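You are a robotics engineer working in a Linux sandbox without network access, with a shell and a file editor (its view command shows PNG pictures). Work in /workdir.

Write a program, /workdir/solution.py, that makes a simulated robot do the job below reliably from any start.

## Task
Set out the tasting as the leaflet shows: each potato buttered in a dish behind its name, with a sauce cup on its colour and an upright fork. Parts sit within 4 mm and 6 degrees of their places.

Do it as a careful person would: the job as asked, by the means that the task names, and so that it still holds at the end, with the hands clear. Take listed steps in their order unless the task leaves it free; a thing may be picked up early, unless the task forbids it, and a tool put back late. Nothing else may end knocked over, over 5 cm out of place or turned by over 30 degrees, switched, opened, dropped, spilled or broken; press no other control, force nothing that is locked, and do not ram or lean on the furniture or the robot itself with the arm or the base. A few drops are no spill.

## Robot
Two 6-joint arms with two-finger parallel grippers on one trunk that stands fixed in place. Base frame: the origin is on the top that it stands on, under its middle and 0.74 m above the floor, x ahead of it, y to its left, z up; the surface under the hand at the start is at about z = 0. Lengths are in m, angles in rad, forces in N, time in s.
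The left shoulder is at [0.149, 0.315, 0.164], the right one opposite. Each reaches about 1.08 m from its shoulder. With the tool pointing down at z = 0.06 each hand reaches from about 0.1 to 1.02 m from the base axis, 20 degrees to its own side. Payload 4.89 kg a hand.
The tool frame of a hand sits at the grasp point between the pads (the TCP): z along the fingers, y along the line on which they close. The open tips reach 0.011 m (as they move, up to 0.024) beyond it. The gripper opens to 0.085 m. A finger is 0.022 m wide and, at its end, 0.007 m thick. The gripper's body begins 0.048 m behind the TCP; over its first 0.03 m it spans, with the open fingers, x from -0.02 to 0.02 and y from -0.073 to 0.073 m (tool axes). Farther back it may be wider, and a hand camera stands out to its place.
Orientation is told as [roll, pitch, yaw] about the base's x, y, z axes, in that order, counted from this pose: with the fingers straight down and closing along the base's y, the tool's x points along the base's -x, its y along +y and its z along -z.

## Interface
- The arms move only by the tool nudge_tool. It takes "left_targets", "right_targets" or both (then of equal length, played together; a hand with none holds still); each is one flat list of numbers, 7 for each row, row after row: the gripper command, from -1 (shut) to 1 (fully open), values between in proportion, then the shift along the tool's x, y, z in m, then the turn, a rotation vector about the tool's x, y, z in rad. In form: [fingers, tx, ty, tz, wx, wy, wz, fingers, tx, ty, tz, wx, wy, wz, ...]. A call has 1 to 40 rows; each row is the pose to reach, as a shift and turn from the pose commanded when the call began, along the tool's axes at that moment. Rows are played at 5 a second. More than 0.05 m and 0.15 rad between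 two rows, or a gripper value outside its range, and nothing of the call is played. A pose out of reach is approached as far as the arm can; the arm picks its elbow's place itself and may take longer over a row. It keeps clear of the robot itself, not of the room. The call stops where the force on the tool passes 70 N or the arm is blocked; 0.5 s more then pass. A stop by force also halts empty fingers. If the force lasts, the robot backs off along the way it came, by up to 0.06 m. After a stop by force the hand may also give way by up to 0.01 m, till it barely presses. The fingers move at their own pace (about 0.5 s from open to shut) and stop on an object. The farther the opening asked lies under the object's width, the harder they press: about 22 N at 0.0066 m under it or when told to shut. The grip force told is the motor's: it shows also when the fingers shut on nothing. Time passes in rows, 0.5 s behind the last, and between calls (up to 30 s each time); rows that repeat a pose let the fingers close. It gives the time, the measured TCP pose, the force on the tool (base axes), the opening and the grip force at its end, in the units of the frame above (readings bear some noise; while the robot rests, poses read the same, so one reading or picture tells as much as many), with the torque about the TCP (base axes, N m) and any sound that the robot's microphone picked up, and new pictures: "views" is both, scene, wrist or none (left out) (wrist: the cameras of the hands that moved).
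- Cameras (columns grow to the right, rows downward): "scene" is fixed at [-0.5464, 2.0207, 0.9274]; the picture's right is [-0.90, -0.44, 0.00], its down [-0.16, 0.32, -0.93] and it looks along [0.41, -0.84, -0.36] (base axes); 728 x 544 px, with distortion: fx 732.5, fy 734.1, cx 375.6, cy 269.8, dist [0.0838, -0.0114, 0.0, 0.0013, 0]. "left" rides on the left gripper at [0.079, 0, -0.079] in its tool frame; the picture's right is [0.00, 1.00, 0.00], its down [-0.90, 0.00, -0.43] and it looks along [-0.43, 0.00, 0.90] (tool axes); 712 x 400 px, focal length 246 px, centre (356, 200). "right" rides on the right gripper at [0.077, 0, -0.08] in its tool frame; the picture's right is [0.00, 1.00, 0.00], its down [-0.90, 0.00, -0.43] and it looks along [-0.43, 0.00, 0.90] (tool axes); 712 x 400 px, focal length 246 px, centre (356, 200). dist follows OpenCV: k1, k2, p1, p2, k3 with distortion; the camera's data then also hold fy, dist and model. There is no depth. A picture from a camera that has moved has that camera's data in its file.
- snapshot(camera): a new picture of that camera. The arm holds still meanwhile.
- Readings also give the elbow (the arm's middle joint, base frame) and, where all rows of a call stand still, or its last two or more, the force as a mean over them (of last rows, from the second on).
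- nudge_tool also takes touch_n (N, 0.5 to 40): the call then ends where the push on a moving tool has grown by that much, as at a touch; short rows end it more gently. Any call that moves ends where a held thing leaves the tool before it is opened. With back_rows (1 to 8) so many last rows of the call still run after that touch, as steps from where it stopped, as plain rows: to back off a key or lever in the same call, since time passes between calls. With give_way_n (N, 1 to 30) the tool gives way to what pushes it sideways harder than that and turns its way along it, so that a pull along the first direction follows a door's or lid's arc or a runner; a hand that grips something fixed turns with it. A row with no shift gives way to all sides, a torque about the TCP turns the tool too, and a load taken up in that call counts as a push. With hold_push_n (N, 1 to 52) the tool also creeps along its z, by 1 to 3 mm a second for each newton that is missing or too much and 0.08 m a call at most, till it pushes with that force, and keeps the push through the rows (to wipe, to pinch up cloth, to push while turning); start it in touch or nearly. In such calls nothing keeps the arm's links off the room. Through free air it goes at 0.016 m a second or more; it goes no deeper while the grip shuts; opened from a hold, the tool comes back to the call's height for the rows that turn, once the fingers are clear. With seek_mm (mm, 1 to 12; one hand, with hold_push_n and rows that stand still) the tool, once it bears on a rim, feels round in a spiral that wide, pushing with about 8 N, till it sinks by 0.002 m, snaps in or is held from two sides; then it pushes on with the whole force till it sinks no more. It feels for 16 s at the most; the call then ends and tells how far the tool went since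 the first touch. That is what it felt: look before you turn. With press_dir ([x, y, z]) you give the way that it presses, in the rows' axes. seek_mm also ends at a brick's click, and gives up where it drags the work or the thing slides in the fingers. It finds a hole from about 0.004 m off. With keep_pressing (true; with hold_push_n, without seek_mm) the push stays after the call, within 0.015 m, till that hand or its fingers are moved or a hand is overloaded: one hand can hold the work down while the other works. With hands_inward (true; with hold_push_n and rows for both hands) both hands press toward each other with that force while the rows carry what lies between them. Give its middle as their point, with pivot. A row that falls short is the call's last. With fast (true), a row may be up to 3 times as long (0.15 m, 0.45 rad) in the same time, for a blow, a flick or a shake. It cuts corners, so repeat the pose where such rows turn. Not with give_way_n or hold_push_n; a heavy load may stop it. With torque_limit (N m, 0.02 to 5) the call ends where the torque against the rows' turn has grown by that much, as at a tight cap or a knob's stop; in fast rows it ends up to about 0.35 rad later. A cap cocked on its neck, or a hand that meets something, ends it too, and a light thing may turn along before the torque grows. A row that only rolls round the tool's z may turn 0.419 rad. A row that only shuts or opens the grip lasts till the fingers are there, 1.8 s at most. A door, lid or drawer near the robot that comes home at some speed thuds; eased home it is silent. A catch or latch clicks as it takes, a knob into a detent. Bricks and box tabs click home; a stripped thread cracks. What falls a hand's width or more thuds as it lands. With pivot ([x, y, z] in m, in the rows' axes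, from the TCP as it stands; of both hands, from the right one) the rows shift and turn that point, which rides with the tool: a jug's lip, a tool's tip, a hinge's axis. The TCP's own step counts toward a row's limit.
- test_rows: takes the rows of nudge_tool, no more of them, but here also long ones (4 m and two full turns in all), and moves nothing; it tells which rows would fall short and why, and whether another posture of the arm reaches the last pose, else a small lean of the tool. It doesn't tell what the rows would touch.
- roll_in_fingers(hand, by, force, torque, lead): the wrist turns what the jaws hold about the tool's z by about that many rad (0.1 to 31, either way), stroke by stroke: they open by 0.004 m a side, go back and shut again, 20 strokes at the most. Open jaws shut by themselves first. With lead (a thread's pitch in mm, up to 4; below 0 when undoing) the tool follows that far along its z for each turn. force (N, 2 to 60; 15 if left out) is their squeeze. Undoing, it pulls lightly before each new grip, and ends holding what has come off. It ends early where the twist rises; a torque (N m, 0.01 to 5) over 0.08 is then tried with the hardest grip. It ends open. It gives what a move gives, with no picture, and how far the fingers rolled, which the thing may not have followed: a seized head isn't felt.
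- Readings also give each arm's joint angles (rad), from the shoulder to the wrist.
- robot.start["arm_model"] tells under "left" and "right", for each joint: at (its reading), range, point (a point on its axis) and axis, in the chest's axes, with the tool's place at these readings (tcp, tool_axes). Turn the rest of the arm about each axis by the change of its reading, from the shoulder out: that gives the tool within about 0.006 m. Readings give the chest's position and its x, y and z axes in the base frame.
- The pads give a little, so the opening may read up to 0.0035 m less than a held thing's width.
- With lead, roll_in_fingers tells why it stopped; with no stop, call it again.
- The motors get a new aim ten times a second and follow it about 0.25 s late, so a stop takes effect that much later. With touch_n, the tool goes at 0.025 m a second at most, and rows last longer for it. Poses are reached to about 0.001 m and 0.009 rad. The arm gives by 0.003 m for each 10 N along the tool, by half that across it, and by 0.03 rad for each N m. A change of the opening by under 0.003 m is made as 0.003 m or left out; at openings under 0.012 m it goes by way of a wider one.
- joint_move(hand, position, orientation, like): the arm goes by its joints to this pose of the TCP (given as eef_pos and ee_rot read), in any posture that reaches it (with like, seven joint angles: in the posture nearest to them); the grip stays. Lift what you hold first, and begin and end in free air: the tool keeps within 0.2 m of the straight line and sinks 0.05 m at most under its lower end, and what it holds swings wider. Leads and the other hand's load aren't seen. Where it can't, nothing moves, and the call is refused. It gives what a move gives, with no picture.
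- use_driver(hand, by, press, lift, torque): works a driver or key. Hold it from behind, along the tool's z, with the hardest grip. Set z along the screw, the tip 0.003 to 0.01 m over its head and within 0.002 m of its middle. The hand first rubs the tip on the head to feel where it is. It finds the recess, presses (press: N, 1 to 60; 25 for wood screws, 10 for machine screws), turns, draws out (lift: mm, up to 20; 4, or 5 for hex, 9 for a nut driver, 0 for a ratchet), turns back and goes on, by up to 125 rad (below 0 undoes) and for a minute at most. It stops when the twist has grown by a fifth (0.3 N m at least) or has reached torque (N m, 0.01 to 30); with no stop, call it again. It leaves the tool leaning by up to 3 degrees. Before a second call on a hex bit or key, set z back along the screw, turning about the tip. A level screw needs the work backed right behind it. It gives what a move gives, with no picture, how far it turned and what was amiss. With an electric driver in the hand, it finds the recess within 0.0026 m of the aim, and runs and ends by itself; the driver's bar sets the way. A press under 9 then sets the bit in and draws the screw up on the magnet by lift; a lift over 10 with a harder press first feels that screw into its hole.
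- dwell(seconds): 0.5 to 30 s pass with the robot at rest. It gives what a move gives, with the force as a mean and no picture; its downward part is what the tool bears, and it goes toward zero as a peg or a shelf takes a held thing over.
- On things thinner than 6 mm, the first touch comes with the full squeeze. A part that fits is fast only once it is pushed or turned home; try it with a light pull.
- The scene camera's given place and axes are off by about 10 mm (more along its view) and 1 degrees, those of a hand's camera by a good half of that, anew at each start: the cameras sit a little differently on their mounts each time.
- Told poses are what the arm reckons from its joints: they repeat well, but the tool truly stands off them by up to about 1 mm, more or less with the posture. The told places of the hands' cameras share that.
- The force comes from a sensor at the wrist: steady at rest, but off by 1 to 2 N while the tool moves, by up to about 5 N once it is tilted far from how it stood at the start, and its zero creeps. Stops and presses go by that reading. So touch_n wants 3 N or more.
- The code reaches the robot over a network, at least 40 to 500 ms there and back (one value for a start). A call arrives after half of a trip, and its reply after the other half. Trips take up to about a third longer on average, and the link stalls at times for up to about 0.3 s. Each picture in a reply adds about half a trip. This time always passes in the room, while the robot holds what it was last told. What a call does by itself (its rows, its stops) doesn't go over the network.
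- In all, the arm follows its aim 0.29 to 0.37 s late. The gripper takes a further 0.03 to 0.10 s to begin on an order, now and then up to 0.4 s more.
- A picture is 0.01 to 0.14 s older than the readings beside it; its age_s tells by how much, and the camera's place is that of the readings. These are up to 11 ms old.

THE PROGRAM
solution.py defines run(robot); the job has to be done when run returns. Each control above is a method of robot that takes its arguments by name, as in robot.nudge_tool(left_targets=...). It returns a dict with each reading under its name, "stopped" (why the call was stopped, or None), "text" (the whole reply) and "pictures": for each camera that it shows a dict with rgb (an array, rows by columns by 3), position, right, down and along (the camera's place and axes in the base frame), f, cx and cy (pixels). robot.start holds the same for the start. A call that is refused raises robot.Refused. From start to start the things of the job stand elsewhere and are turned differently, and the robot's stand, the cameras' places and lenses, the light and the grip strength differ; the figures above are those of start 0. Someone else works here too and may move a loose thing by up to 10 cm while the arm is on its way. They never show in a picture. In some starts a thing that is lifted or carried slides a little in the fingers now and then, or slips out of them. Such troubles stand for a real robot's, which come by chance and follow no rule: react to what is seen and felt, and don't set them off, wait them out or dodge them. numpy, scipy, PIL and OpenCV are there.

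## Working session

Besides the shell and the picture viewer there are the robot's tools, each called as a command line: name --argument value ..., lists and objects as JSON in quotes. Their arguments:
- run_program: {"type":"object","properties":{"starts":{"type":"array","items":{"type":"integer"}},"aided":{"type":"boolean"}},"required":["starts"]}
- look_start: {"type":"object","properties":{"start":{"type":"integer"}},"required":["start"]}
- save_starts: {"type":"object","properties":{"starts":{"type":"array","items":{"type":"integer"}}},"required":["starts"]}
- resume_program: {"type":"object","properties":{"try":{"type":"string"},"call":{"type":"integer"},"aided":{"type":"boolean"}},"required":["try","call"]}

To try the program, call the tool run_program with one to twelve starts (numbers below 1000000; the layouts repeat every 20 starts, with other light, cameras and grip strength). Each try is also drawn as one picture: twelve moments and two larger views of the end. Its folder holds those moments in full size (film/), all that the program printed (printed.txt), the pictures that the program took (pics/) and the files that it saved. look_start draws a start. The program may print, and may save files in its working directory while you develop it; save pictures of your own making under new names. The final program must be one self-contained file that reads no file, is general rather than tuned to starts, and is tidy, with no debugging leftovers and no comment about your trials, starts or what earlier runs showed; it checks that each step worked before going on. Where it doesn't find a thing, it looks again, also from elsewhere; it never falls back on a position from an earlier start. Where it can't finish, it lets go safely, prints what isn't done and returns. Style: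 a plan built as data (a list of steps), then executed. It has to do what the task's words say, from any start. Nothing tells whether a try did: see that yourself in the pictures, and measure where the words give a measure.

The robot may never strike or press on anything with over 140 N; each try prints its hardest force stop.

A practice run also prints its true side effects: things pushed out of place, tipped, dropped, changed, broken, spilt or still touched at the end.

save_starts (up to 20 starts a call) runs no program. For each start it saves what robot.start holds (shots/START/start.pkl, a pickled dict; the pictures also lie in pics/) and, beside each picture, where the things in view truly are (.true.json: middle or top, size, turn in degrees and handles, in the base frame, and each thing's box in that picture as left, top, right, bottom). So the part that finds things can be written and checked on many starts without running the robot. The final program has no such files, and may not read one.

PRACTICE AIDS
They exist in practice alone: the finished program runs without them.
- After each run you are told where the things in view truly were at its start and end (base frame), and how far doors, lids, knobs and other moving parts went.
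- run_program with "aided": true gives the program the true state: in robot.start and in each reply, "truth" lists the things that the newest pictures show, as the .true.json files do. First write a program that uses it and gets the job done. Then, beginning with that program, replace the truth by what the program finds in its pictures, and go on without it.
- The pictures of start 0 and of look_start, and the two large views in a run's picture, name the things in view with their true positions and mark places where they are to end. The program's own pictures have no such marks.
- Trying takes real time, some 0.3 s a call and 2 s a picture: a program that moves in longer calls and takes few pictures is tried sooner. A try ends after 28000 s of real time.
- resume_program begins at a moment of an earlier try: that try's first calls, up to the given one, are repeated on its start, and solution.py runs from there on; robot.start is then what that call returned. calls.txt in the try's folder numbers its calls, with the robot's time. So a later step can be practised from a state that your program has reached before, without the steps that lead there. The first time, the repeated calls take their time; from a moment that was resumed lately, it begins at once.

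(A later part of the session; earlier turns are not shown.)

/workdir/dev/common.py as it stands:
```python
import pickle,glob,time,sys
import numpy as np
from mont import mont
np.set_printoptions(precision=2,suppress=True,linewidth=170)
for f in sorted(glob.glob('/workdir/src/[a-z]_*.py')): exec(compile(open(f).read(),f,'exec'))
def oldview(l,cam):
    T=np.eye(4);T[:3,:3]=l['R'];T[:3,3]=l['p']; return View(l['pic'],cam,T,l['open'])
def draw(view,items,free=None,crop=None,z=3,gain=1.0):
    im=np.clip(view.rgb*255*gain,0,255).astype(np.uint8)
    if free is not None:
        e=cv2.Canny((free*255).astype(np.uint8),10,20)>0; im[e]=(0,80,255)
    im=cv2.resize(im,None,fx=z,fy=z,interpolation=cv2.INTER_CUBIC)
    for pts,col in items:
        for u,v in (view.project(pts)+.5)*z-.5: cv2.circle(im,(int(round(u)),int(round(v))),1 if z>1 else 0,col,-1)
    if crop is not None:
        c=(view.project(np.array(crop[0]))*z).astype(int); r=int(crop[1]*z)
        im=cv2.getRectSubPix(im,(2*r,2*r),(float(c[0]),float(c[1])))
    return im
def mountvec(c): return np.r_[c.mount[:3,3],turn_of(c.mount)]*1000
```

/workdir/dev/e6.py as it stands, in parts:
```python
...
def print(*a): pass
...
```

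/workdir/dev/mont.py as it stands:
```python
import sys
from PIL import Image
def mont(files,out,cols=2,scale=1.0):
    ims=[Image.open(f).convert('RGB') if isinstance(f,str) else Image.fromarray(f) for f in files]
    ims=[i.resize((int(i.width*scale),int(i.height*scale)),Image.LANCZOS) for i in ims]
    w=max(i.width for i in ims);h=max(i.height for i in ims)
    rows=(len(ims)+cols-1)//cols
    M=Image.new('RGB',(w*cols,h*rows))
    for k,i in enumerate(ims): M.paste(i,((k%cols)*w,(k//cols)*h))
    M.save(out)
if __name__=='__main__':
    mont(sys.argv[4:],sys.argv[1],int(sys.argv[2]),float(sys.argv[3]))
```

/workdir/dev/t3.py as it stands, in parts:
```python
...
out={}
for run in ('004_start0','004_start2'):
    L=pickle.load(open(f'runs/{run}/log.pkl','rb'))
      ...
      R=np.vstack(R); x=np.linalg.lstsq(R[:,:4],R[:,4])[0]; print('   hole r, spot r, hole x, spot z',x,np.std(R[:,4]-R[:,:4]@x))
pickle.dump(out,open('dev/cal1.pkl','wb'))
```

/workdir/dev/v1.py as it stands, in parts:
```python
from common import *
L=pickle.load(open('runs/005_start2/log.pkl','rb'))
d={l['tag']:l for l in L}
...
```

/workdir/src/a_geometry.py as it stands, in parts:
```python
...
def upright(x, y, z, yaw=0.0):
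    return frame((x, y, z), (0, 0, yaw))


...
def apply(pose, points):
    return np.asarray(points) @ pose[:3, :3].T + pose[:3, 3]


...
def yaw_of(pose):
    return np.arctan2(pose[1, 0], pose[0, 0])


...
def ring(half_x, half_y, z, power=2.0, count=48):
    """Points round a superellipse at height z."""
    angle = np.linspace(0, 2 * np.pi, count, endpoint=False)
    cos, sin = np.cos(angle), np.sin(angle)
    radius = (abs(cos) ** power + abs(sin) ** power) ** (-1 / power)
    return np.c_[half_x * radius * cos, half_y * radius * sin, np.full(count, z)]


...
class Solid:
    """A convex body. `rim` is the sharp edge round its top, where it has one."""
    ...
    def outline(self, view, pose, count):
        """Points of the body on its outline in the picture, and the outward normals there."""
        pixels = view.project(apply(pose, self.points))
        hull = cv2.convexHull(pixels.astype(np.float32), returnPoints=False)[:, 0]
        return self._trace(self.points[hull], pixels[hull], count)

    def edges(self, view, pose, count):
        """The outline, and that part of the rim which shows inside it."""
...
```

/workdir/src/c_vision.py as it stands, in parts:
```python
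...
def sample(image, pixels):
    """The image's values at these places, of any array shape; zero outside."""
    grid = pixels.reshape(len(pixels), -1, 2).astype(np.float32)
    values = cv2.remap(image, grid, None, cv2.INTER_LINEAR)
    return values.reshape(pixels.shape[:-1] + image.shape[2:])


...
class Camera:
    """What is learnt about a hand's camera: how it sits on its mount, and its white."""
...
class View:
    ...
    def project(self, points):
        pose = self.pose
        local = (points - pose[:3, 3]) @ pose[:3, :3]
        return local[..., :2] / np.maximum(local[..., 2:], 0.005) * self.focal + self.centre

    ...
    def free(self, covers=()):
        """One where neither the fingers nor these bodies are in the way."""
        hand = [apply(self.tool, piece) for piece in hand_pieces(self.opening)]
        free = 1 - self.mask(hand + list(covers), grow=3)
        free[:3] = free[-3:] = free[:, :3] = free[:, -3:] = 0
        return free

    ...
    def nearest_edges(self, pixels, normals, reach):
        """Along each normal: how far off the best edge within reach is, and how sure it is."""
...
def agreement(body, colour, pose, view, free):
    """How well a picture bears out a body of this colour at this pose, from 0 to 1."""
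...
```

View /workdir/dev/m1.png

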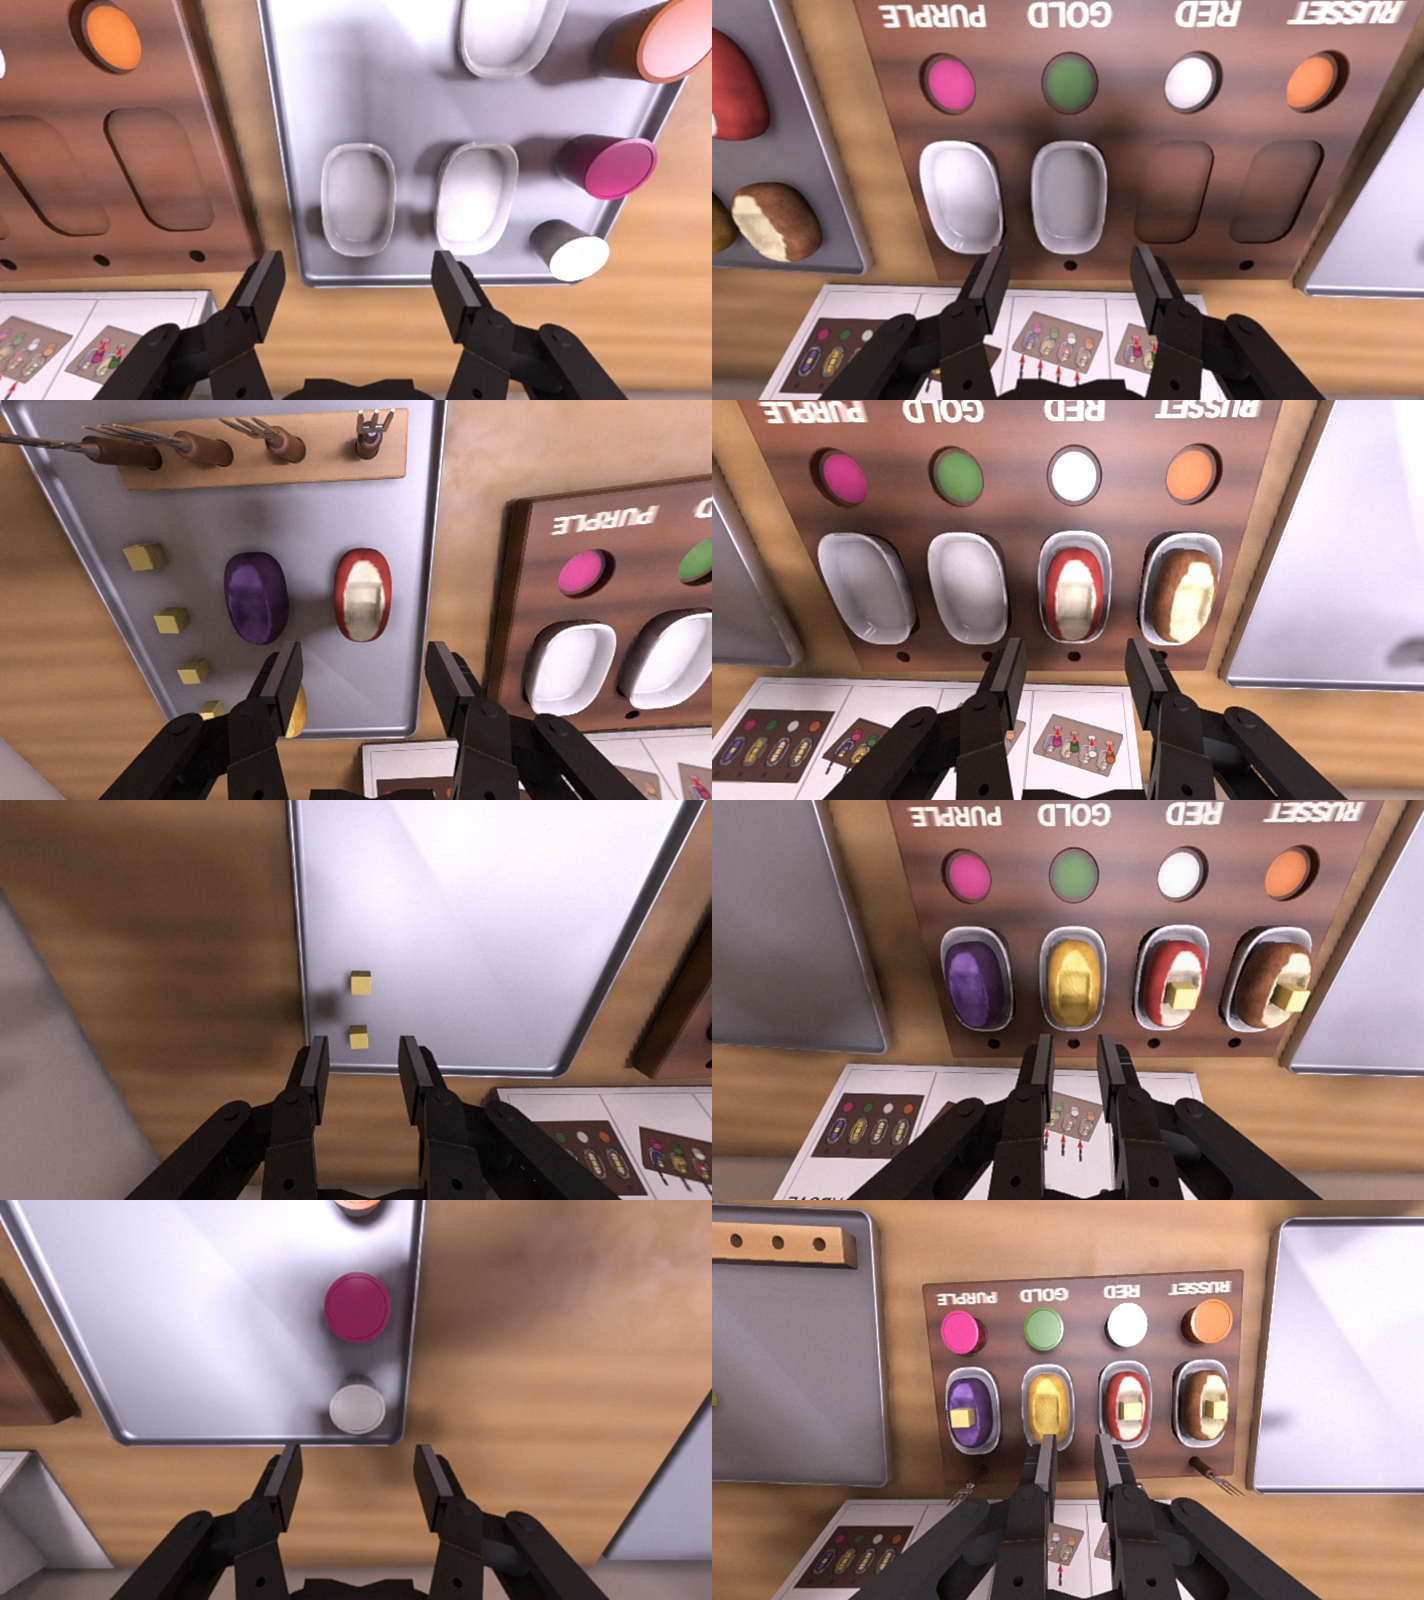

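```bash
cd /workdir && cat >> dev/common.py <<'E'
KIND={'oval dish':('dish','white'),'butter cube':('butter','yellow'),'tasting fork':('fork','brown')}
for c in ('russet','red','gold','purple'): KIND[f'baked {c} potato']=('potato',c)
for c in ('orange','white','green','pink'): KIND[f'{c} sauce cup']=('cup',c)
def tpose(t):
    k=KIND.get(t['name'],('board',))[0]
    return upright(*t['centre'][:2],t['foot_top_z'][0],np.radians(t['yaw']+(0 if k=='potato' else 90)))
E
cat > dev/t4.py <<'E'
from common import *
L=pickle.load(open('runs/005_start2/log.pkl','rb')); cal=pickle.load(open('dev/cal1.pkl','rb'))
cams={s:Camera(cal['004_start2',s]) for s in('left','right')}
d={l['tag']:l for l in L}
ims=[]
for tag in sys.argv[1:]:
    l=d[tag]; v=oldview(l,cams[l['side']]); kind=tag.split()[0][:-1]
    T=[t for t in l['truth'] if KIND.get(t['name'],' ')[0]==kind]
    t=min(T,key=lambda t:np.linalg.norm(np.array(t['centre'][:2])-l['p'][:2])); P=tpose(t); col=KIND[t['name']][1]
    b=BODIES[kind]; free=v.free(); t0=time.time()
    F=fit(b,P,[(v,free)],[.004,.004,0,0,0,.1 if kind in('dish','potato','butter') else 0])
    print(tag,(F-P)[:3,3]*1000,np.degrees(yaw_of(F)-yaw_of(P)).round(1),round(agreement(b,col,F,v,free),2),round(time.time()-t0,2))
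    ims.append(draw(v,[(apply(F,b.edges(v,F,60)[0]),(0,255,0))],free,(apply(F,b.middle),90),z=2.5))
mont(ims,'dev/m1.png',4)
E
python dev/t4.py 'dish0 over' 'dish1 at' 'dish1 held' 'dish2 after' 'potato0 over' 'potato1 at' 'potato2 held' 'potato3 after' 'butter0 over' 'butter3 held' 'cup0 over' 'cup1 held' 'fork0 over' 'fork1 at' 'fork2 held' 'fork3 after'
```

```text
dish0 over [-0.68  0.77  0.  ] 0.6 0.9 0.15
dish1 at [-0.8   0.47  0.  ] 0.8 0.76 0.04
dish1 held [-0.83  0.71  0.  ] 0.1 0.74 0.03
dish2 after [-0.36  0.98  0.  ] -0.0 0.93 0.03
potato0 over [ 0.32 -0.45  0.  ] -0.4 0.93 0.03
potato1 at [-0.06 -0.8   0.  ] -1.8 0.82 0.03
potato2 held [-0.47 -1.16  0.  ] 1.9 0.77 0.03
potato3 after [-0.08 -0.48  0.  ] 3.3 0.86 0.03
butter0 over [ 0.53 -0.13  0.  ] 0.1 0.82 0.03
butter3 held [-0.49 -0.88  0.  ] -1.9 0.6 0.03
cup0 over [0.3  0.36 0.  ] 0.0 0.79 0.03
cup1 held [ 0.55 -0.02  0.  ] 0.0 0.65 0.03
fork0 over [0.33 1.98 0.  ] 0.0 0.7 0.03
fork1 at [ 0.75 -0.23  0.  ] 0.0 0.69 0.03
fork2 held [0.5  0.13 0.  ] 0.0 0.41 0.03
fork3 after [0.17 0.6  0.  ] 0.0 0.62 0.03
```

View /workdir/dev/m1.png

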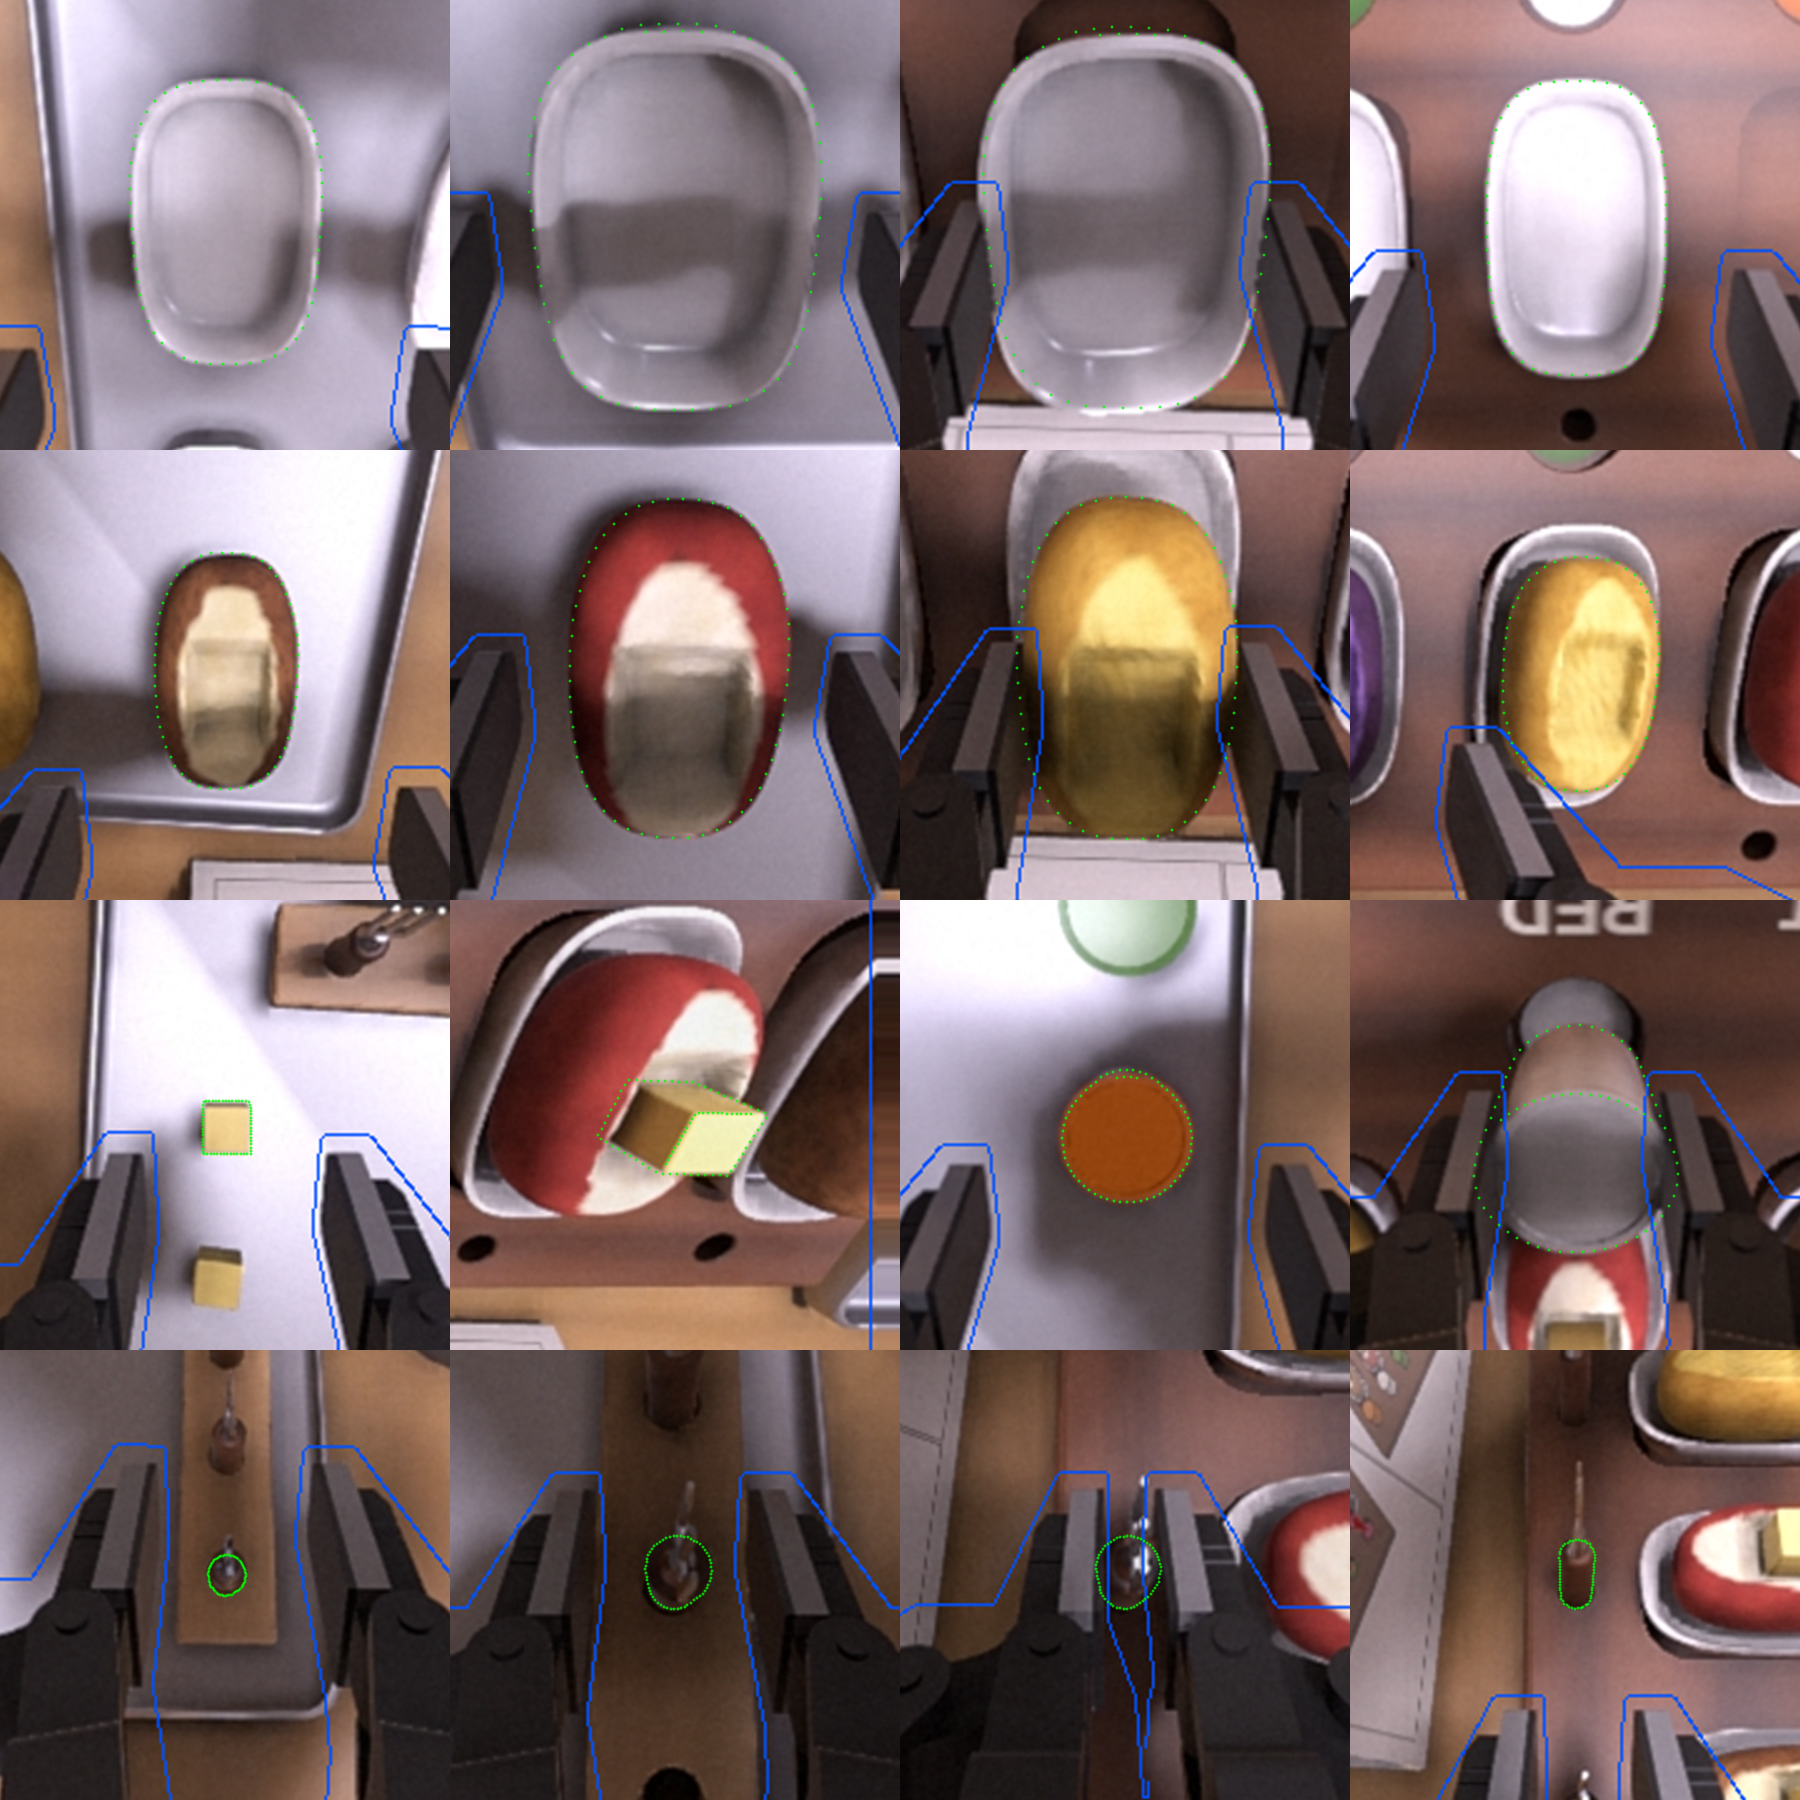

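```bash
cd /workdir && cat > dev/t5.py <<'E'
from common import *
cal=pickle.load(open('dev/cal1.pkl','rb'))
def views():
    for run,c in (('003_start0','004_start0'),('004_start0','004_start0'),('004_start2','004_start2'),('005_start2','004_start2')):
        cams={s:Camera(cal[c,s]) for s in('left','right')}
        for l in pickle.load(open(f'runs/{run}/log.pkl','rb')):
            if l.get('truth') and 'open' in l: yield run,l,oldview(l,cams[l['side']])
def potato(p):
    a,b,c,z0,n,m,mt=p; lv=np.sin(np.linspace(-1.45,1.45,15)); mm=np.where(lv>0,mt,m); g=(1-abs(lv)**mm)**(1/mm)
    return np.vstack([ring(a*k/1e3,b*k/1e3,(z0+c*z)/1e3,n,40) for z,k in zip(lv,g)])
def dish(p):
    a,b,z,n,a2,b2=p; return np.vstack([ring(a/1e3,b/1e3,z/1e3,n),ring(a2/1e3,b2/1e3,0,n)])
def cup(p):
    r,z,r2=p; return np.vstack([ring(r/1e3,r/1e3,z/1e3),ring(r2/1e3,r2/1e3,0)])
def butter(p):
    a,z=p; return box((-a/1e3,a/1e3),(-a/1e3,a/1e3),(0,z/1e3))
SH=dict(potato=(potato,[38,21.8,17.9,17.5,2.5,3,3]),dish=(dish,[48.5,29,16.5,3,44,25]),cup=(cup,[20.6,33.8,17]),butter=(butter,[8.5,17]))
V=list(views())
for kind,colour in [('potato',None),('potato','russet'),('potato','red'),('potato','gold'),('potato','purple'),('dish',None),('cup',None),('butter',None)]:
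    fn,p=SH[kind]; p=np.array(p,float); p0=p.copy()
    for it in range(2):
        b=Solid(fn(p)); obs=[]; errs=[]
        for run,l,v in V:
            if not(run[:3]!='005' or l['tag'].startswith(kind)): continue
            free=None
            for t in l['truth']:
                k=KIND.get(t['name'],'  ')
                if k[0]!=kind or (colour and k[1]!=colour) or t['foot_top_z'][0]>0.006: continue
                P=tpose(t)
                if np.linalg.norm(P[:3,3]-v.eye)>0.33: continue
                if free is None: free=v.free()
                F=fit(b,P,[(v,free)],[.002,.002,0,0,0,.05],reaches=(3,2,2))
                if agreement(b,k[1],F,v,free)<0.55: continue
                pts,n=b.outline(v,F,50); px=v.project(apply(F,pts)); o,s=v.nearest_edges(px,n,3); ok=(s>.6)&(sample(free,px)>.99)
                obs.append((v,F,n[ok],((px*n).sum(1)+o)[ok])); errs.append([*(F-P)[:2,3]*1000,np.degrees(yaw_of(F)-yaw_of(P))])
        def res(q):
            X=fn(q); out=[]
            for v,F,n,m in obs:
                px=v.project(apply(F,X)); r=(px@n.T).max(0)-m
                A=np.c_[n]; out.append(r-A@np.linalg.lstsq(A,r)[0]*0.7)
            return np.r_[np.concatenate(out),(q-p0)*0.3]
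        r0=res(p); s=least_squares(res,p,loss='soft_l1',f_scale=.5); p=s.x
    errs=np.array(errs)
    print(kind,colour,len(obs),p,'rms',np.median(abs(s.fun)).round(2),'err mean',errs.mean(0),'sd',errs.std(0))
E
time python dev/t5.py
```

```text
potato None 23 [37.76 21.59 18.97 17.57  2.68  2.77  2.76] rms 0.21 err mean [0.12 0.03 0.52] sd [0.46 0.63 1.05]
potato russet 5 [37.73 21.64 19.77 16.16  2.67  2.51  2.87] rms 0.24 err mean [ 0.22  0.09 -0.35] sd [0.22 0.52 0.45]
potato red 8 [37.61 21.78 19.78 17.16  2.65  2.65  2.8 ] rms 0.15 err mean [ 0.44 -0.15  0.09] sd [0.42 0.72 0.55]
potato gold 10 [37.9  21.43 17.71 18.58  2.72  3.32  2.68] rms 0.2 err mean [-0.08  0.3   1.43] sd [0.4  0.66 0.65]
potato purple 1 [37.72 21.44 17.92 17.43  2.66  3.    2.83] rms 0.18 err mean [-0.01  0.56  1.02] sd [0. 0. 0.]
dish None 30 [48.62 28.8  16.38  3.02 42.01 25.06] rms 0.27 err mean [-0.57  0.43  0.51] sd [0.7  0.47 0.64]
cup None 21 [20.9  33.79 17.31] rms 0.21 err mean [-0.52  0.62  0.03] sd [0.6  0.66 0.13]
butter None 19 [ 8.22 16.16] rms 0.19 err mean [ 0.93 -0.08  0.09] sd [0.26 0.67 0.5 ]
real	0m5.596s
user	0m4.498s
sys	0m1.242s
```

```bash
cd /workdir && cat > dev/t6.py <<'E'
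from common import *
import json
for s in range(20):
    T={}
    for f in glob.glob(f'shots/{s}/pics/*.true.json'):
        j=json.load(open(f)); j=j if isinstance(j,list) else j.get('things',j)
        for t in j: T[t['name'],tuple(t['centre'])]=t
    F=sorted([t for t in T.values() if 'fork' in t['name']],key=lambda t:t['centre'][1])
    names=set(t['name'] for t in T.values())-set(KIND)
    line=np.degrees(np.arctan2(-(F[-1]['centre'][0]-F[0]['centre'][0]),F[-1]['centre'][1]-F[0]['centre'][1])).round(1) if len(F)>1 else None
    print(s,line,[t['yaw']+90 for t in F],[t['yaw']+90 for t in T.values() if 'cup' in t['name']],names)
L=pickle.load(open('runs/003_start0/log.pkl','rb')); print([l['tag'] for l in L])
E
python dev/t6.py; python dev/mont.py dev/m1.png 2 1.0 runs/005_start2/film/10_403s.png runs/005_start2/film/08_260s.png
```

```text
0 3.3 [3.0, 3.0, 3.0] [3.0, 3.0, 3.0] {'tasting board'}
1 -1.3 [-2.0, -2.0, -2.0] [0.0, 0.0, 0.0] {'tasting board'}
2 -2.6 [-2.0, -2.0, -2.0] [0.0, 0.0, 0.0] {'tasting board'}
3 -2.0 [-2.0, -2.0, -2.0] [7.0, 7.0, 7.0] {'tasting board'}
4 0.7 [0.0, 0.0, 0.0] [-5.0, -5.0, -5.0] {'tasting board'}
5 -3.3 [-3.0, -3.0, -3.0] [0.0, 0.0, 0.0] {'tasting board'}
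6 -2.0 [-2.0, -2.0, -2.0] [-4.0, -4.0, -4.0] {'tasting board'}
7 3.9 [4.0, 4.0, 4.0] [0.0, 0.0, 0.0] {'tasting board'}
8 -0.0 [0.0, 0.0, 0.0] [-2.0, -2.0, -2.0] {'tasting board'}
9 None [] [-6.0, -6.0, -6.0] {'potato pan', 'tasting board', 'dish pan'}
10 -7.9 [-8.0, -8.0, -8.0] [-6.0, -6.0, -6.0] {'tasting board'}
11 -1.3 [-1.0, -1.0, -1.0] [-1.0] {'tasting board'}
12 -1.3 [-1.0, -1.0, -1.0] [0.0, 0.0, 0.0] {'tasting board'}
13 -1.3 [-2.0, -2.0, -2.0] [2.0, 2.0, 2.0] {'tasting board'}
14 -2.0 [-2.0, -2.0, -2.0] [-5.0, -5.0, -5.0] {'tasting board'}
15 6.6 [6.0, 6.0, 6.0] [0.0, 0.0, 0.0] {'tasting board'}
16 -0.7 [0.0, 0.0, 0.0] [0.0, 0.0, 0.0] {'tasting board'}
17 2.0 [2.0, 2.0, 2.0] [3.0, 3.0, 3.0] {'tasting board'}
18 -2.0 [-2.0, -2.0, -2.0] [2.0, 2.0, 2.0] {'tasting board'}
19 -5.8 [-6.0, -6.0, -6.0] [0.0, 0.0, 0.0] {'tasting board'}
['ltray', 'ltray', 'dish', 'cup', 'board', 'leaf', 'rtray', 'forks', 'pot', 'pot', 'board', 'board', 'board', 'leaf', 'leaf']
```

View /workdir/dev/m1.png

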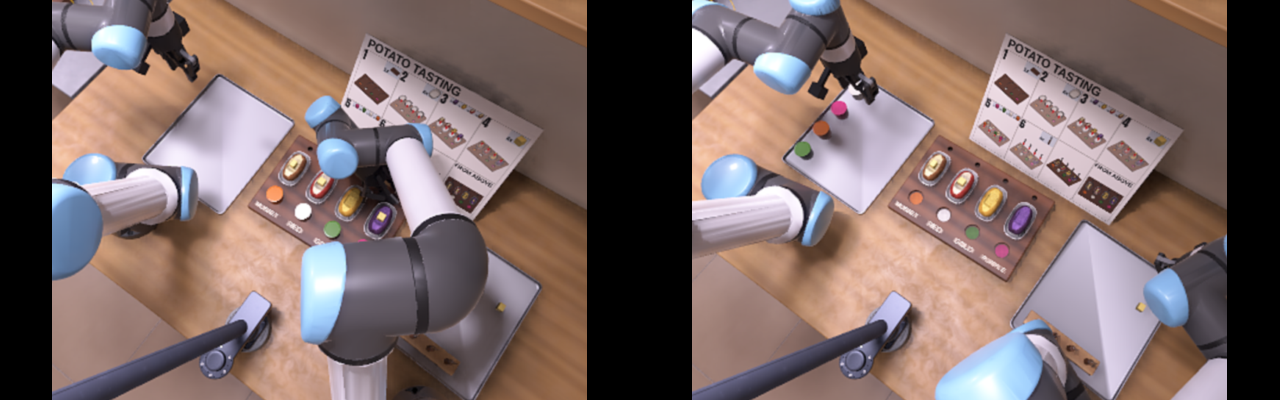

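```bash
cd /workdir && cat > dev/t7.py <<'E'
from common import *
cal=pickle.load(open('dev/cal1.pkl','rb'))
ims=[]
def show(run,c,tag,idx,which,r,z,gain):
    cams={s:Camera(cal[c,s]) for s in('left','right')}
    l=[l for l in pickle.load(open(f'runs/{run}/log.pkl','rb')) if l['tag']==tag][idx]; l.setdefault('open',.085)
    v=oldview(l,cams[l['side']]); P=which
    pts=np.array([[0,y,zz] for zz in (0.05,0.06,0.07,0.08,0.094) for y in (-.0065,.0065)])
    ims.append(draw(v,[(apply(P,pts),(0,255,0))],None,(apply(P,[0,0,.06]),r),z=z,gain=gain))
show('003_start0','004_start0','forks',0,upright(.195,-.301,.008,.05),130,2.3,1.2)
show('005_start2','004_start2','potato1 over',0,upright(.2015,-.268,.008,-.035),60,5,1.2)
show('004_start2','004_start2','rtray',0,upright(.2015,-.268,.008,-.035),130,2.3,1.2)
show('005_start2','004_start2','end',0,upright(.453,-.107,.008,.02),50,6,1.2)
show('005_start2','004_start2','fork1 over',0,upright(.2,-.312,.008,-.035),100,3,1.8)
show('005_start2','004_start2','fork1 at',0,upright(.2,-.312,.008,-.035),50,6,2.5)
mont(ims,'dev/m1.png',3)
E
python dev/t7.py
```

```text
(no output)
```

View /workdir/dev/m1.png

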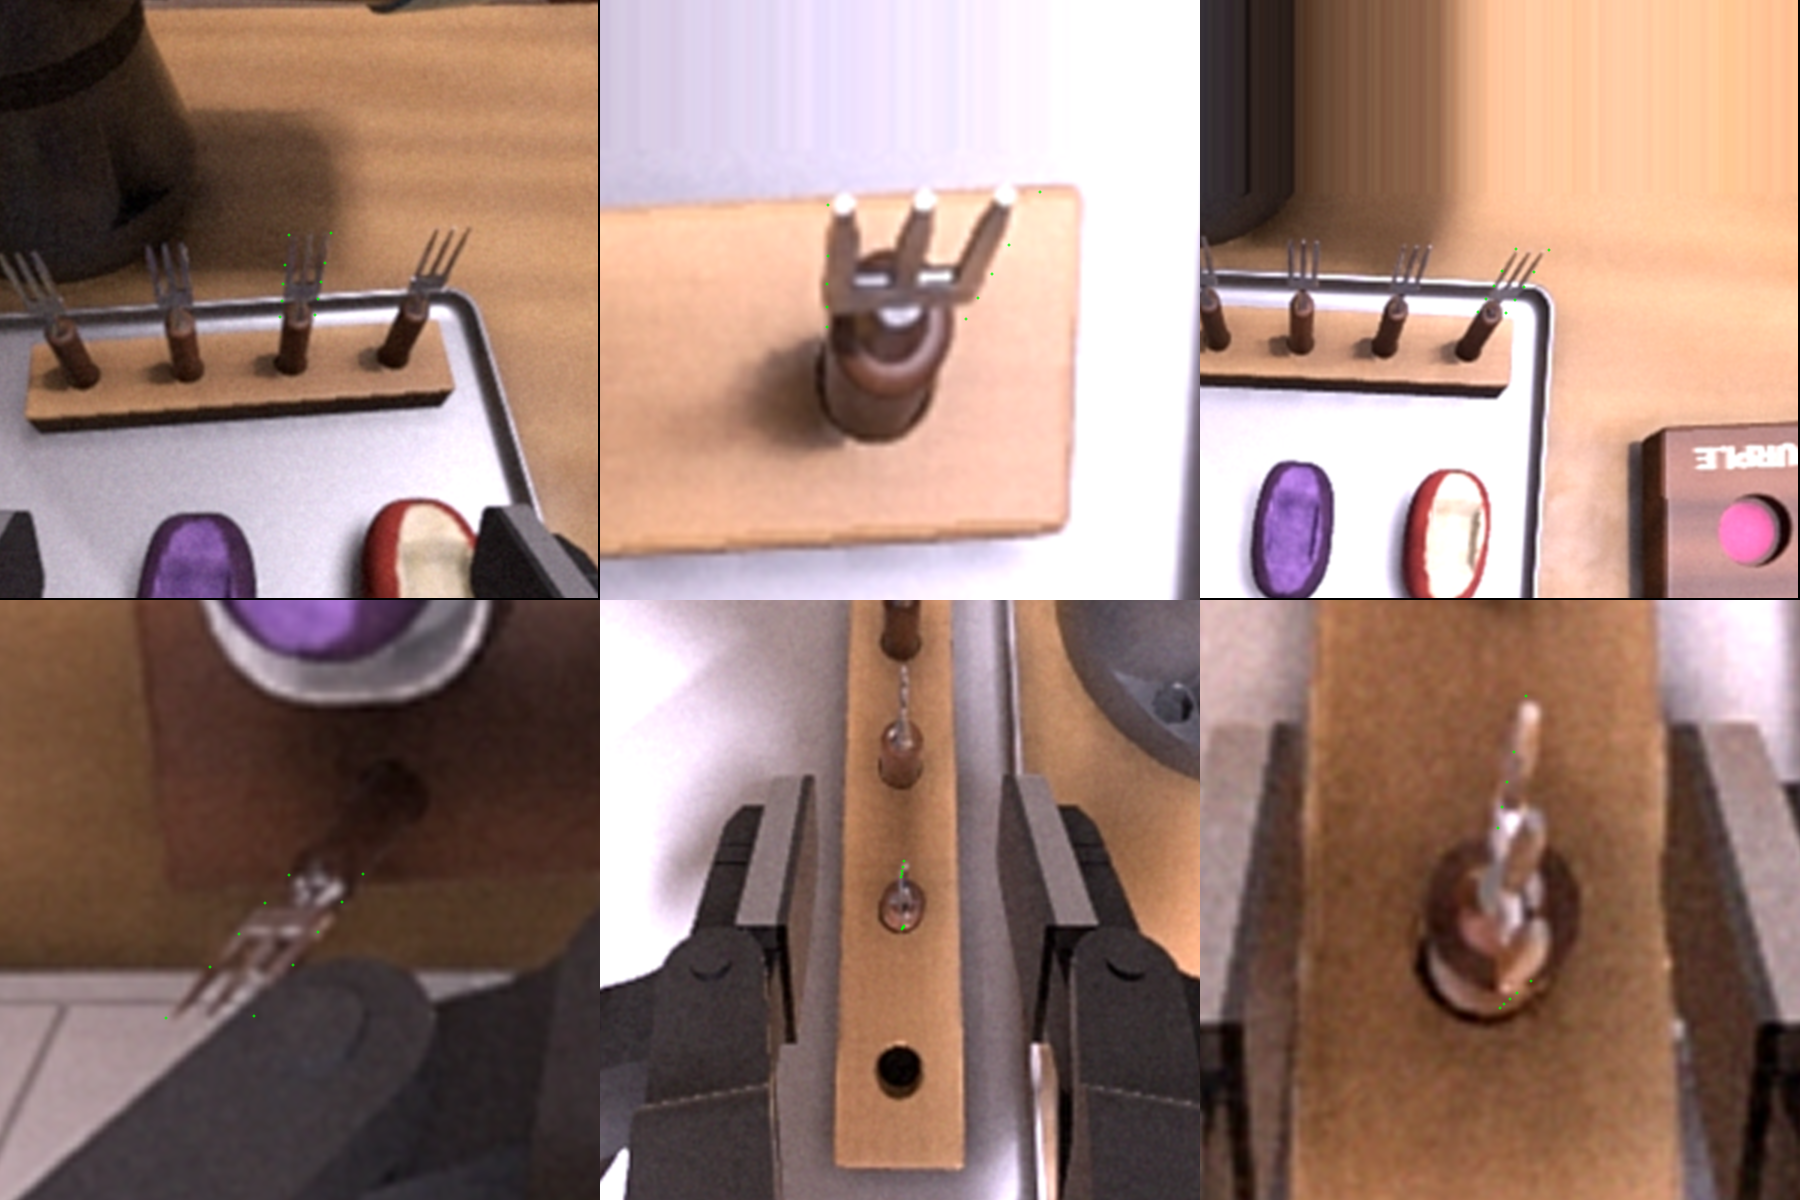

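```bash
cd /workdir && grep -n -A13 -E "== (dish1|cup3|fork1)" runs/005_start2/out.txt | cut -c1-175 | grep -E "==|err|touch"; grep -E "fall short|in reach" runs/005_start2/out.txt | cut -c1-170 | sed -n 9,28p; cat dev/e6.py
```

```text
16:== dish1
17-left t 31.1 to [0.399  0.282  0.1005] err [-0.7 -0.1 -0.1] [-0.005 -0.003  0.001] F [0.5 0.1 0.1] op 0.0788 0.2 None
18-left t 33.2 to [0.399  0.282  0.0305] err [ 0.2 -0.1  0.1] [-0.    -0.002  0.002] F [ 0.2 -0.2  0. ] op 0.0788 0.1 None
19-left t 35.0 to [0.399  0.282  0.0305] err [0.1 0.  0.5] [-0.    -0.004  0.002] F [0.4 0.5 0.7] op 0.0576 27.9 None
20-left t 36.8 to [0.399  0.282  0.1005] err [-0.1  0.2 -0.1] [-0.    -0.002  0.002] F [ 0.2  0.4 -1.1] op 0.0576 28.2 None
21-left t 40.2 to [ 0.3775 -0.0258  0.0755] err [-0.6  0.3 -0.1] [ 0.    -0.002  0.002] F [-0.4  0.3 -0.1] op 0.0576 35.0 None
22-left t 44.6 to [ 0.3775 -0.0258  0.0335] err [-0.2 -0.1 15.8] [ 0.002 -0.002  0.003] F [-0.4  0.3  0.3] op 0.0576 33.9 stopped in row 16 (left hand): the force on the tool 
23-touch at 0.022769758329081496
24-left t 46.4 to [ 0.3773 -0.0259  0.0493] err [0. 0. 0.] [0. 0. 0.] F [ 0.1 -0.2  0.5] op 0.0664 0.1 None
25-left t 48.1 to [ 0.3773 -0.0259  0.1193] err [0.1 0.  0.1] [-0.002 -0.    -0.   ] F [0.4 0.3 0.1] op 0.0664 0.0 None
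27-== dish2
28-left t 52.0 to [0.2682 0.3717 0.1031] err [ 1.2  0.5 -0.9] [-0.005 -0.001 -0.003] F [0.4 0.2 0.4] op 0.0784 0.1 None
29-left t 54.2 to [0.2682 0.3717 0.0331] err [ 1.1  0.3 -1.1] [-0.004  0.001 -0.005] F [0.2 0.3 0.6] op 0.0784 0.0 None
159:== cup3
160-left t 297.9 to [0.3704 0.452  0.1148] err [ 1.   0.4 -1.1] [-0.01   0.004 -0.001] F [ 0.2 -0.1  0.5] op 0.0612 0.0 None
161-left t 300.1 to [0.3704 0.452  0.0448] err [ 1.2  0.2 -0.7] [-0.003  0.002 -0.001] F [ 0.4 -0.1  0.3] op 0.0612 0.1 None
162-left t 302.5 to [0.3704 0.452  0.0448] err [1.2 0.1 0.1] [ 0.     0.    -0.002] F [-0.2 -0.4  3.7] op 0.0348 14.6 None
163-left t 304.2 to [0.3704 0.452  0.1148] err [ 0.8 -0.4 -0.9] [ 0.     0.    -0.002] F [ 0.4 -0.5 -0.7] op 0.0348 14.1 None
164-left t 309.2 to [ 0.2988 -0.1126  0.0868] err [-0.3 -0.2 -0.2] [-0.003  0.002 -0.006] F [ 0.5 -0.2  0.2] op 0.0348 13.8 None
165-left t 313.3 to [ 0.2988 -0.1126  0.0448] err [ 0.1  0.4 18.3] [-0.003  0.002 -0.006] F [0.4 0.2 0. ] op 0.0348 14.9 stopped in row 14 (left hand): the force on the tool c
166-touch at 0.022267358667537554
167-left t 315.1 to [ 0.2989 -0.1122  0.0631] err [0.1 0.  0. ] [0. 0. 0.] F [ 0.3 -0.1  0.3] op 0.0491 0.0 None
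168-left t 316.8 to [ 0.2989 -0.1122  0.1331] err [0.3 0.  0.1] [-0.002 -0.001  0.001] F [ 0.1 -0.1  0.2] op 0.0491 0.2 None
169-== cup0
170-left t 321.3 to [0.2984 0.452  0.1148] err [-2.7 -0.6  1. ] [ 0.002 -0.003  0.006] F [ 0.4 -0.5  0.1] op 0.0612 0.1 None
171-left t 323.6 to [0.2984 0.452  0.0448] err [-2.4 -0.1  1.2] [ 0.003 -0.002  0.006] F [ 0.2 -0.5  0.4] op 0.0612 0.0 None
172-left t 325.4 to [0.2984 0.452  0.0448] err [-2.6 -0.3  1.2] [ 0.003 -0.003  0.006] F [0. 0. 1.] op 0.0412 0.1 None
235:== fork1
236-right t 408.5 to [ 0.2003 -0.3048  0.147 ] err [-0.7 -1.7 -1.6] [ 0.002 -0.005  0.005] F [ 0.3  0.1 -0.9] op 0.0324 0.1 None
237-right t 410.8 to [ 0.2003 -0.3048  0.057 ] err [ 0.3 -1.  -1.4] [-0.    -0.005  0.001] F [ 0.3 -0.5 -0.2] op 0.0324 0.1 None
238-right t 412.6 to [ 0.2003 -0.3048  0.057 ] err [ 0.2 -1.  -1.3] [ 0.002 -0.006  0.002] F [ 0.7 -0.4 -0.5] op 0.0112 25.7 None
239-right t 414.6 to [ 0.2003 -0.3048  0.147 ] err [-0.5 -1.3 -1.1] [ 0.002 -0.005  0.001] F [ 0.3  0.1 -0.9] op 0.0112 25.5 None
240-right t 418.7 to [ 0.4492 -0.0161  0.083 ] err [-1.2 -0.4 -0.2] [ 0.002 -0.003  0.004] F [ 0.5  0.1 -0.6] op 0.0112 25.4 None
241-right t 421.8 to [ 0.4492 -0.0161  0.041 ] err [-0.4 -0.6 28.7] [ 0.002 -0.003  0.003] F [ 1.2 -0.1 -0.8] op 0.0112 24.5 stopped in row 9 (right hand): the force on the to
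242-touch at 0.020671625845147857
243-right t 423.6 to [ 0.4488 -0.0167  0.0697] err [0.  0.1 0.1] [-0.     0.001  0.001] F [ 0.7  0.2 -0.2] op 0.02 0.1 None
244-right t 425.3 to [ 0.4488 -0.0167  0.1397] err [-0.7  0.3  0.9] [0.002 0.    0.001] F [ 0.2  0.  -0.4] op 0.02 0.1 None
246-== fork2
247-right t 429.8 to [ 0.1983 -0.3488  0.147 ] err [0.3 0.6 1.5] [-0.001  0.     0.002] F [ 0.3 -0.3 -0.6] op 0.032 0.1 None
248-right t 432.2 to [ 0.1983 -0.3488  0.057 ] err [ 0.3 -0.   1.5] [-0.003  0.001  0.001] F [ 0.3 -0.3  0.6] op 0.032 0.0 None
(0.198, -0.356) 0.5 right hand would fall short: row 3 (row 3: the arm would meet the robot's body; short by 0.016 m and 0.0 rad; no clear posture rea
(0.198, -0.356) 0.65 every row is in reach
(0.198, -0.356) 0.8 every row is in reach
(0.198, -0.356) 1.0 every row is in reach
(0.1965, -0.4) 0.5 right hand would fall short: row 2, 3 (row 2: the arm would meet the robot's body; short by 0.006 m and 0.0 rad; another posture o
(0.1965, -0.4) 0.65 right hand would fall short: row 3 (row 3: the arm would meet the robot's body; short by 0.045 m and 0.0 rad; no clear posture rea
(0.1965, -0.4) 0.8 right hand would fall short: row 3 (row 3: the arm would meet the robot's body; short by 0.026 m and 0.0 rad; no clear posture rea
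(0.1965, -0.4) 1.0 every row is in reach
(0.18, -0.42) 0.5 right hand would fall short: row 2, 3 (row 2: the arm would meet the robot's body; short by 0.033 m and 0.0 rad; no clear posture 
(0.18, -0.42) 0.65 right hand would fall short: row 2, 3 (row 2: the arm would meet the robot's body; short by 0.026 m and 0.0 rad; no clear posture 
(0.18, -0.42) 0.8 right hand would fall short: row 2, 3 (row 2: the arm would meet the robot's body; short by 0.021 m and 0.0 rad; no clear posture 
(0.18, -0.42) 1.0 right hand would fall short: row 2, 3 (row 2: the arm would meet the robot's body; short by 0.012 m and 0.0 rad; no clear posture 
(0.18, -0.46) 0.5 right hand would fall short: row 2, 3 (row 2: the arm would meet the robot's body; short by 0.051 m and 0.0 rad; no clear posture 
(0.18, -0.46) 0.65 right hand would fall short: row 2, 3 (row 2: the arm would meet the robot's body; short by 0.046 m and 0.0 rad; no clear posture 
(0.18, -0.46) 0.8 right hand would fall short: row 2, 3 (row 2: the arm would meet the robot's body; short by 0.042 m and 0.0 rad; no clear posture 
(0.18, -0.46) 1.0 right hand would fall short: row 2, 3 (row 2: the arm would meet the robot's body; short by 0.037 m and 0.0 rad; no clear posture 
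(0.18, -0.36) 0.5 right hand would fall short: row 3 (row 3: the arm would meet the robot's body; short by 0.028 m and 0.0 rad; no clear posture rea
(0.18, -0.36) 0.65 right hand would fall short: row 3 (row 3: the arm would meet the robot's body; short by 0.004 m and 0.0 rad; no clear posture rea
(0.18, -0.36) 0.8 every row is in reach
(0.18, -0.36) 1.0 every row is in reach
import builtins
_f=open('out.txt','w')
def print(*a): pass
def say(*a,**k): builtins.print(*a,file=_f,flush=True,**k)
def tip(o): return 0.011+np.sqrt(0.057**2-(o/2-0.0055)**2)-0.0434
def run(robot):
    L=Arm(robot,'left'); R=Arm(robot,'right'); rng=np.random.default_rng(0)
    T=robot.start['truth']
    def both(pl,pr,ol,orr):
        a={}
        for A,p,s in((L,pl,ol),(R,pr,orr)):
            A.grip=s/85*2-1; rows=[(A.cp,A.cR)]+([(A.cp,A.cR),p] if p else []); a[A.side+'_targets']=A.flat(rows); A.cp,A.cR=rows[-1]
        o=robot.nudge_tool(**a); L.take(o); R.take(o)
        return [f'{A.open*1000:.1f}/{A.gf}{"!" if o["stopped"] and A.side in o["stopped"] else ""}' for A in(L,R)]
    def pose(xy,z,w,tilt,n=0):
        t=min(L.o['truth'],key=lambda t:np.linalg.norm(np.array(t['centre'][:2])-xy[:2]))
        yaw=(t['yaw']+45)%90-45
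        Q=rpy(0,tilt,np.radians(yaw+n*rng.uniform(-2,2))); return np.array([*(t['centre'][:2]+n*rng.uniform(-.0007,.0007,2)),z])-Q[:,2]*(tip(w)-0.007),Q
    L.go(([0.42,0.35,0.3],rpy(0,0,0)))
    R.go(([0.42,-0.35,0.3],rpy(0,0,0)))
    cups=[t['centre'] for t in T if t['name'] in('orange sauce cup','white sauce cup')]
    bs=[t['centre'] for t in T if 'butter' in t['name']][-2:]
    for c,b,sl,sr in((cups[0],bs[0],(40.2,37.1),(16.1,16.1)),(cups[1],bs[1],(39.7,39.7),(16.8,13.7))):
        for A,(p,Q),w in((L,pose(c,0.036,.041,.3),.055),(R,pose(b,0.019,.017,.2),.03)):
            A.go(([*A.cp[:2],max(A.cp[2],p[2]+.06)],None),(p+[0,0,.06],Q),opening=w); A.go((p,Q),step=0.02)
        out=[]
        for k in range(18):
            both(pose(c,0.036,.041,.3,1),pose(b,0.019,.017,.2,1),44.5,20.5)
            a=both(None,None,sl[0],sr[0]); d=both(None,None,sl[1],sr[1]); out.append((a[0]+'>'+d[0],a[1]+'>'+d[1]))
        say('cup',sl,*[o[0] for o in out]); say('butter',sr,*[o[1] for o in out])
        both(None,None,55,30)
    for A in(L,R): A.go((A.cp+[0,0,.1],None))
```

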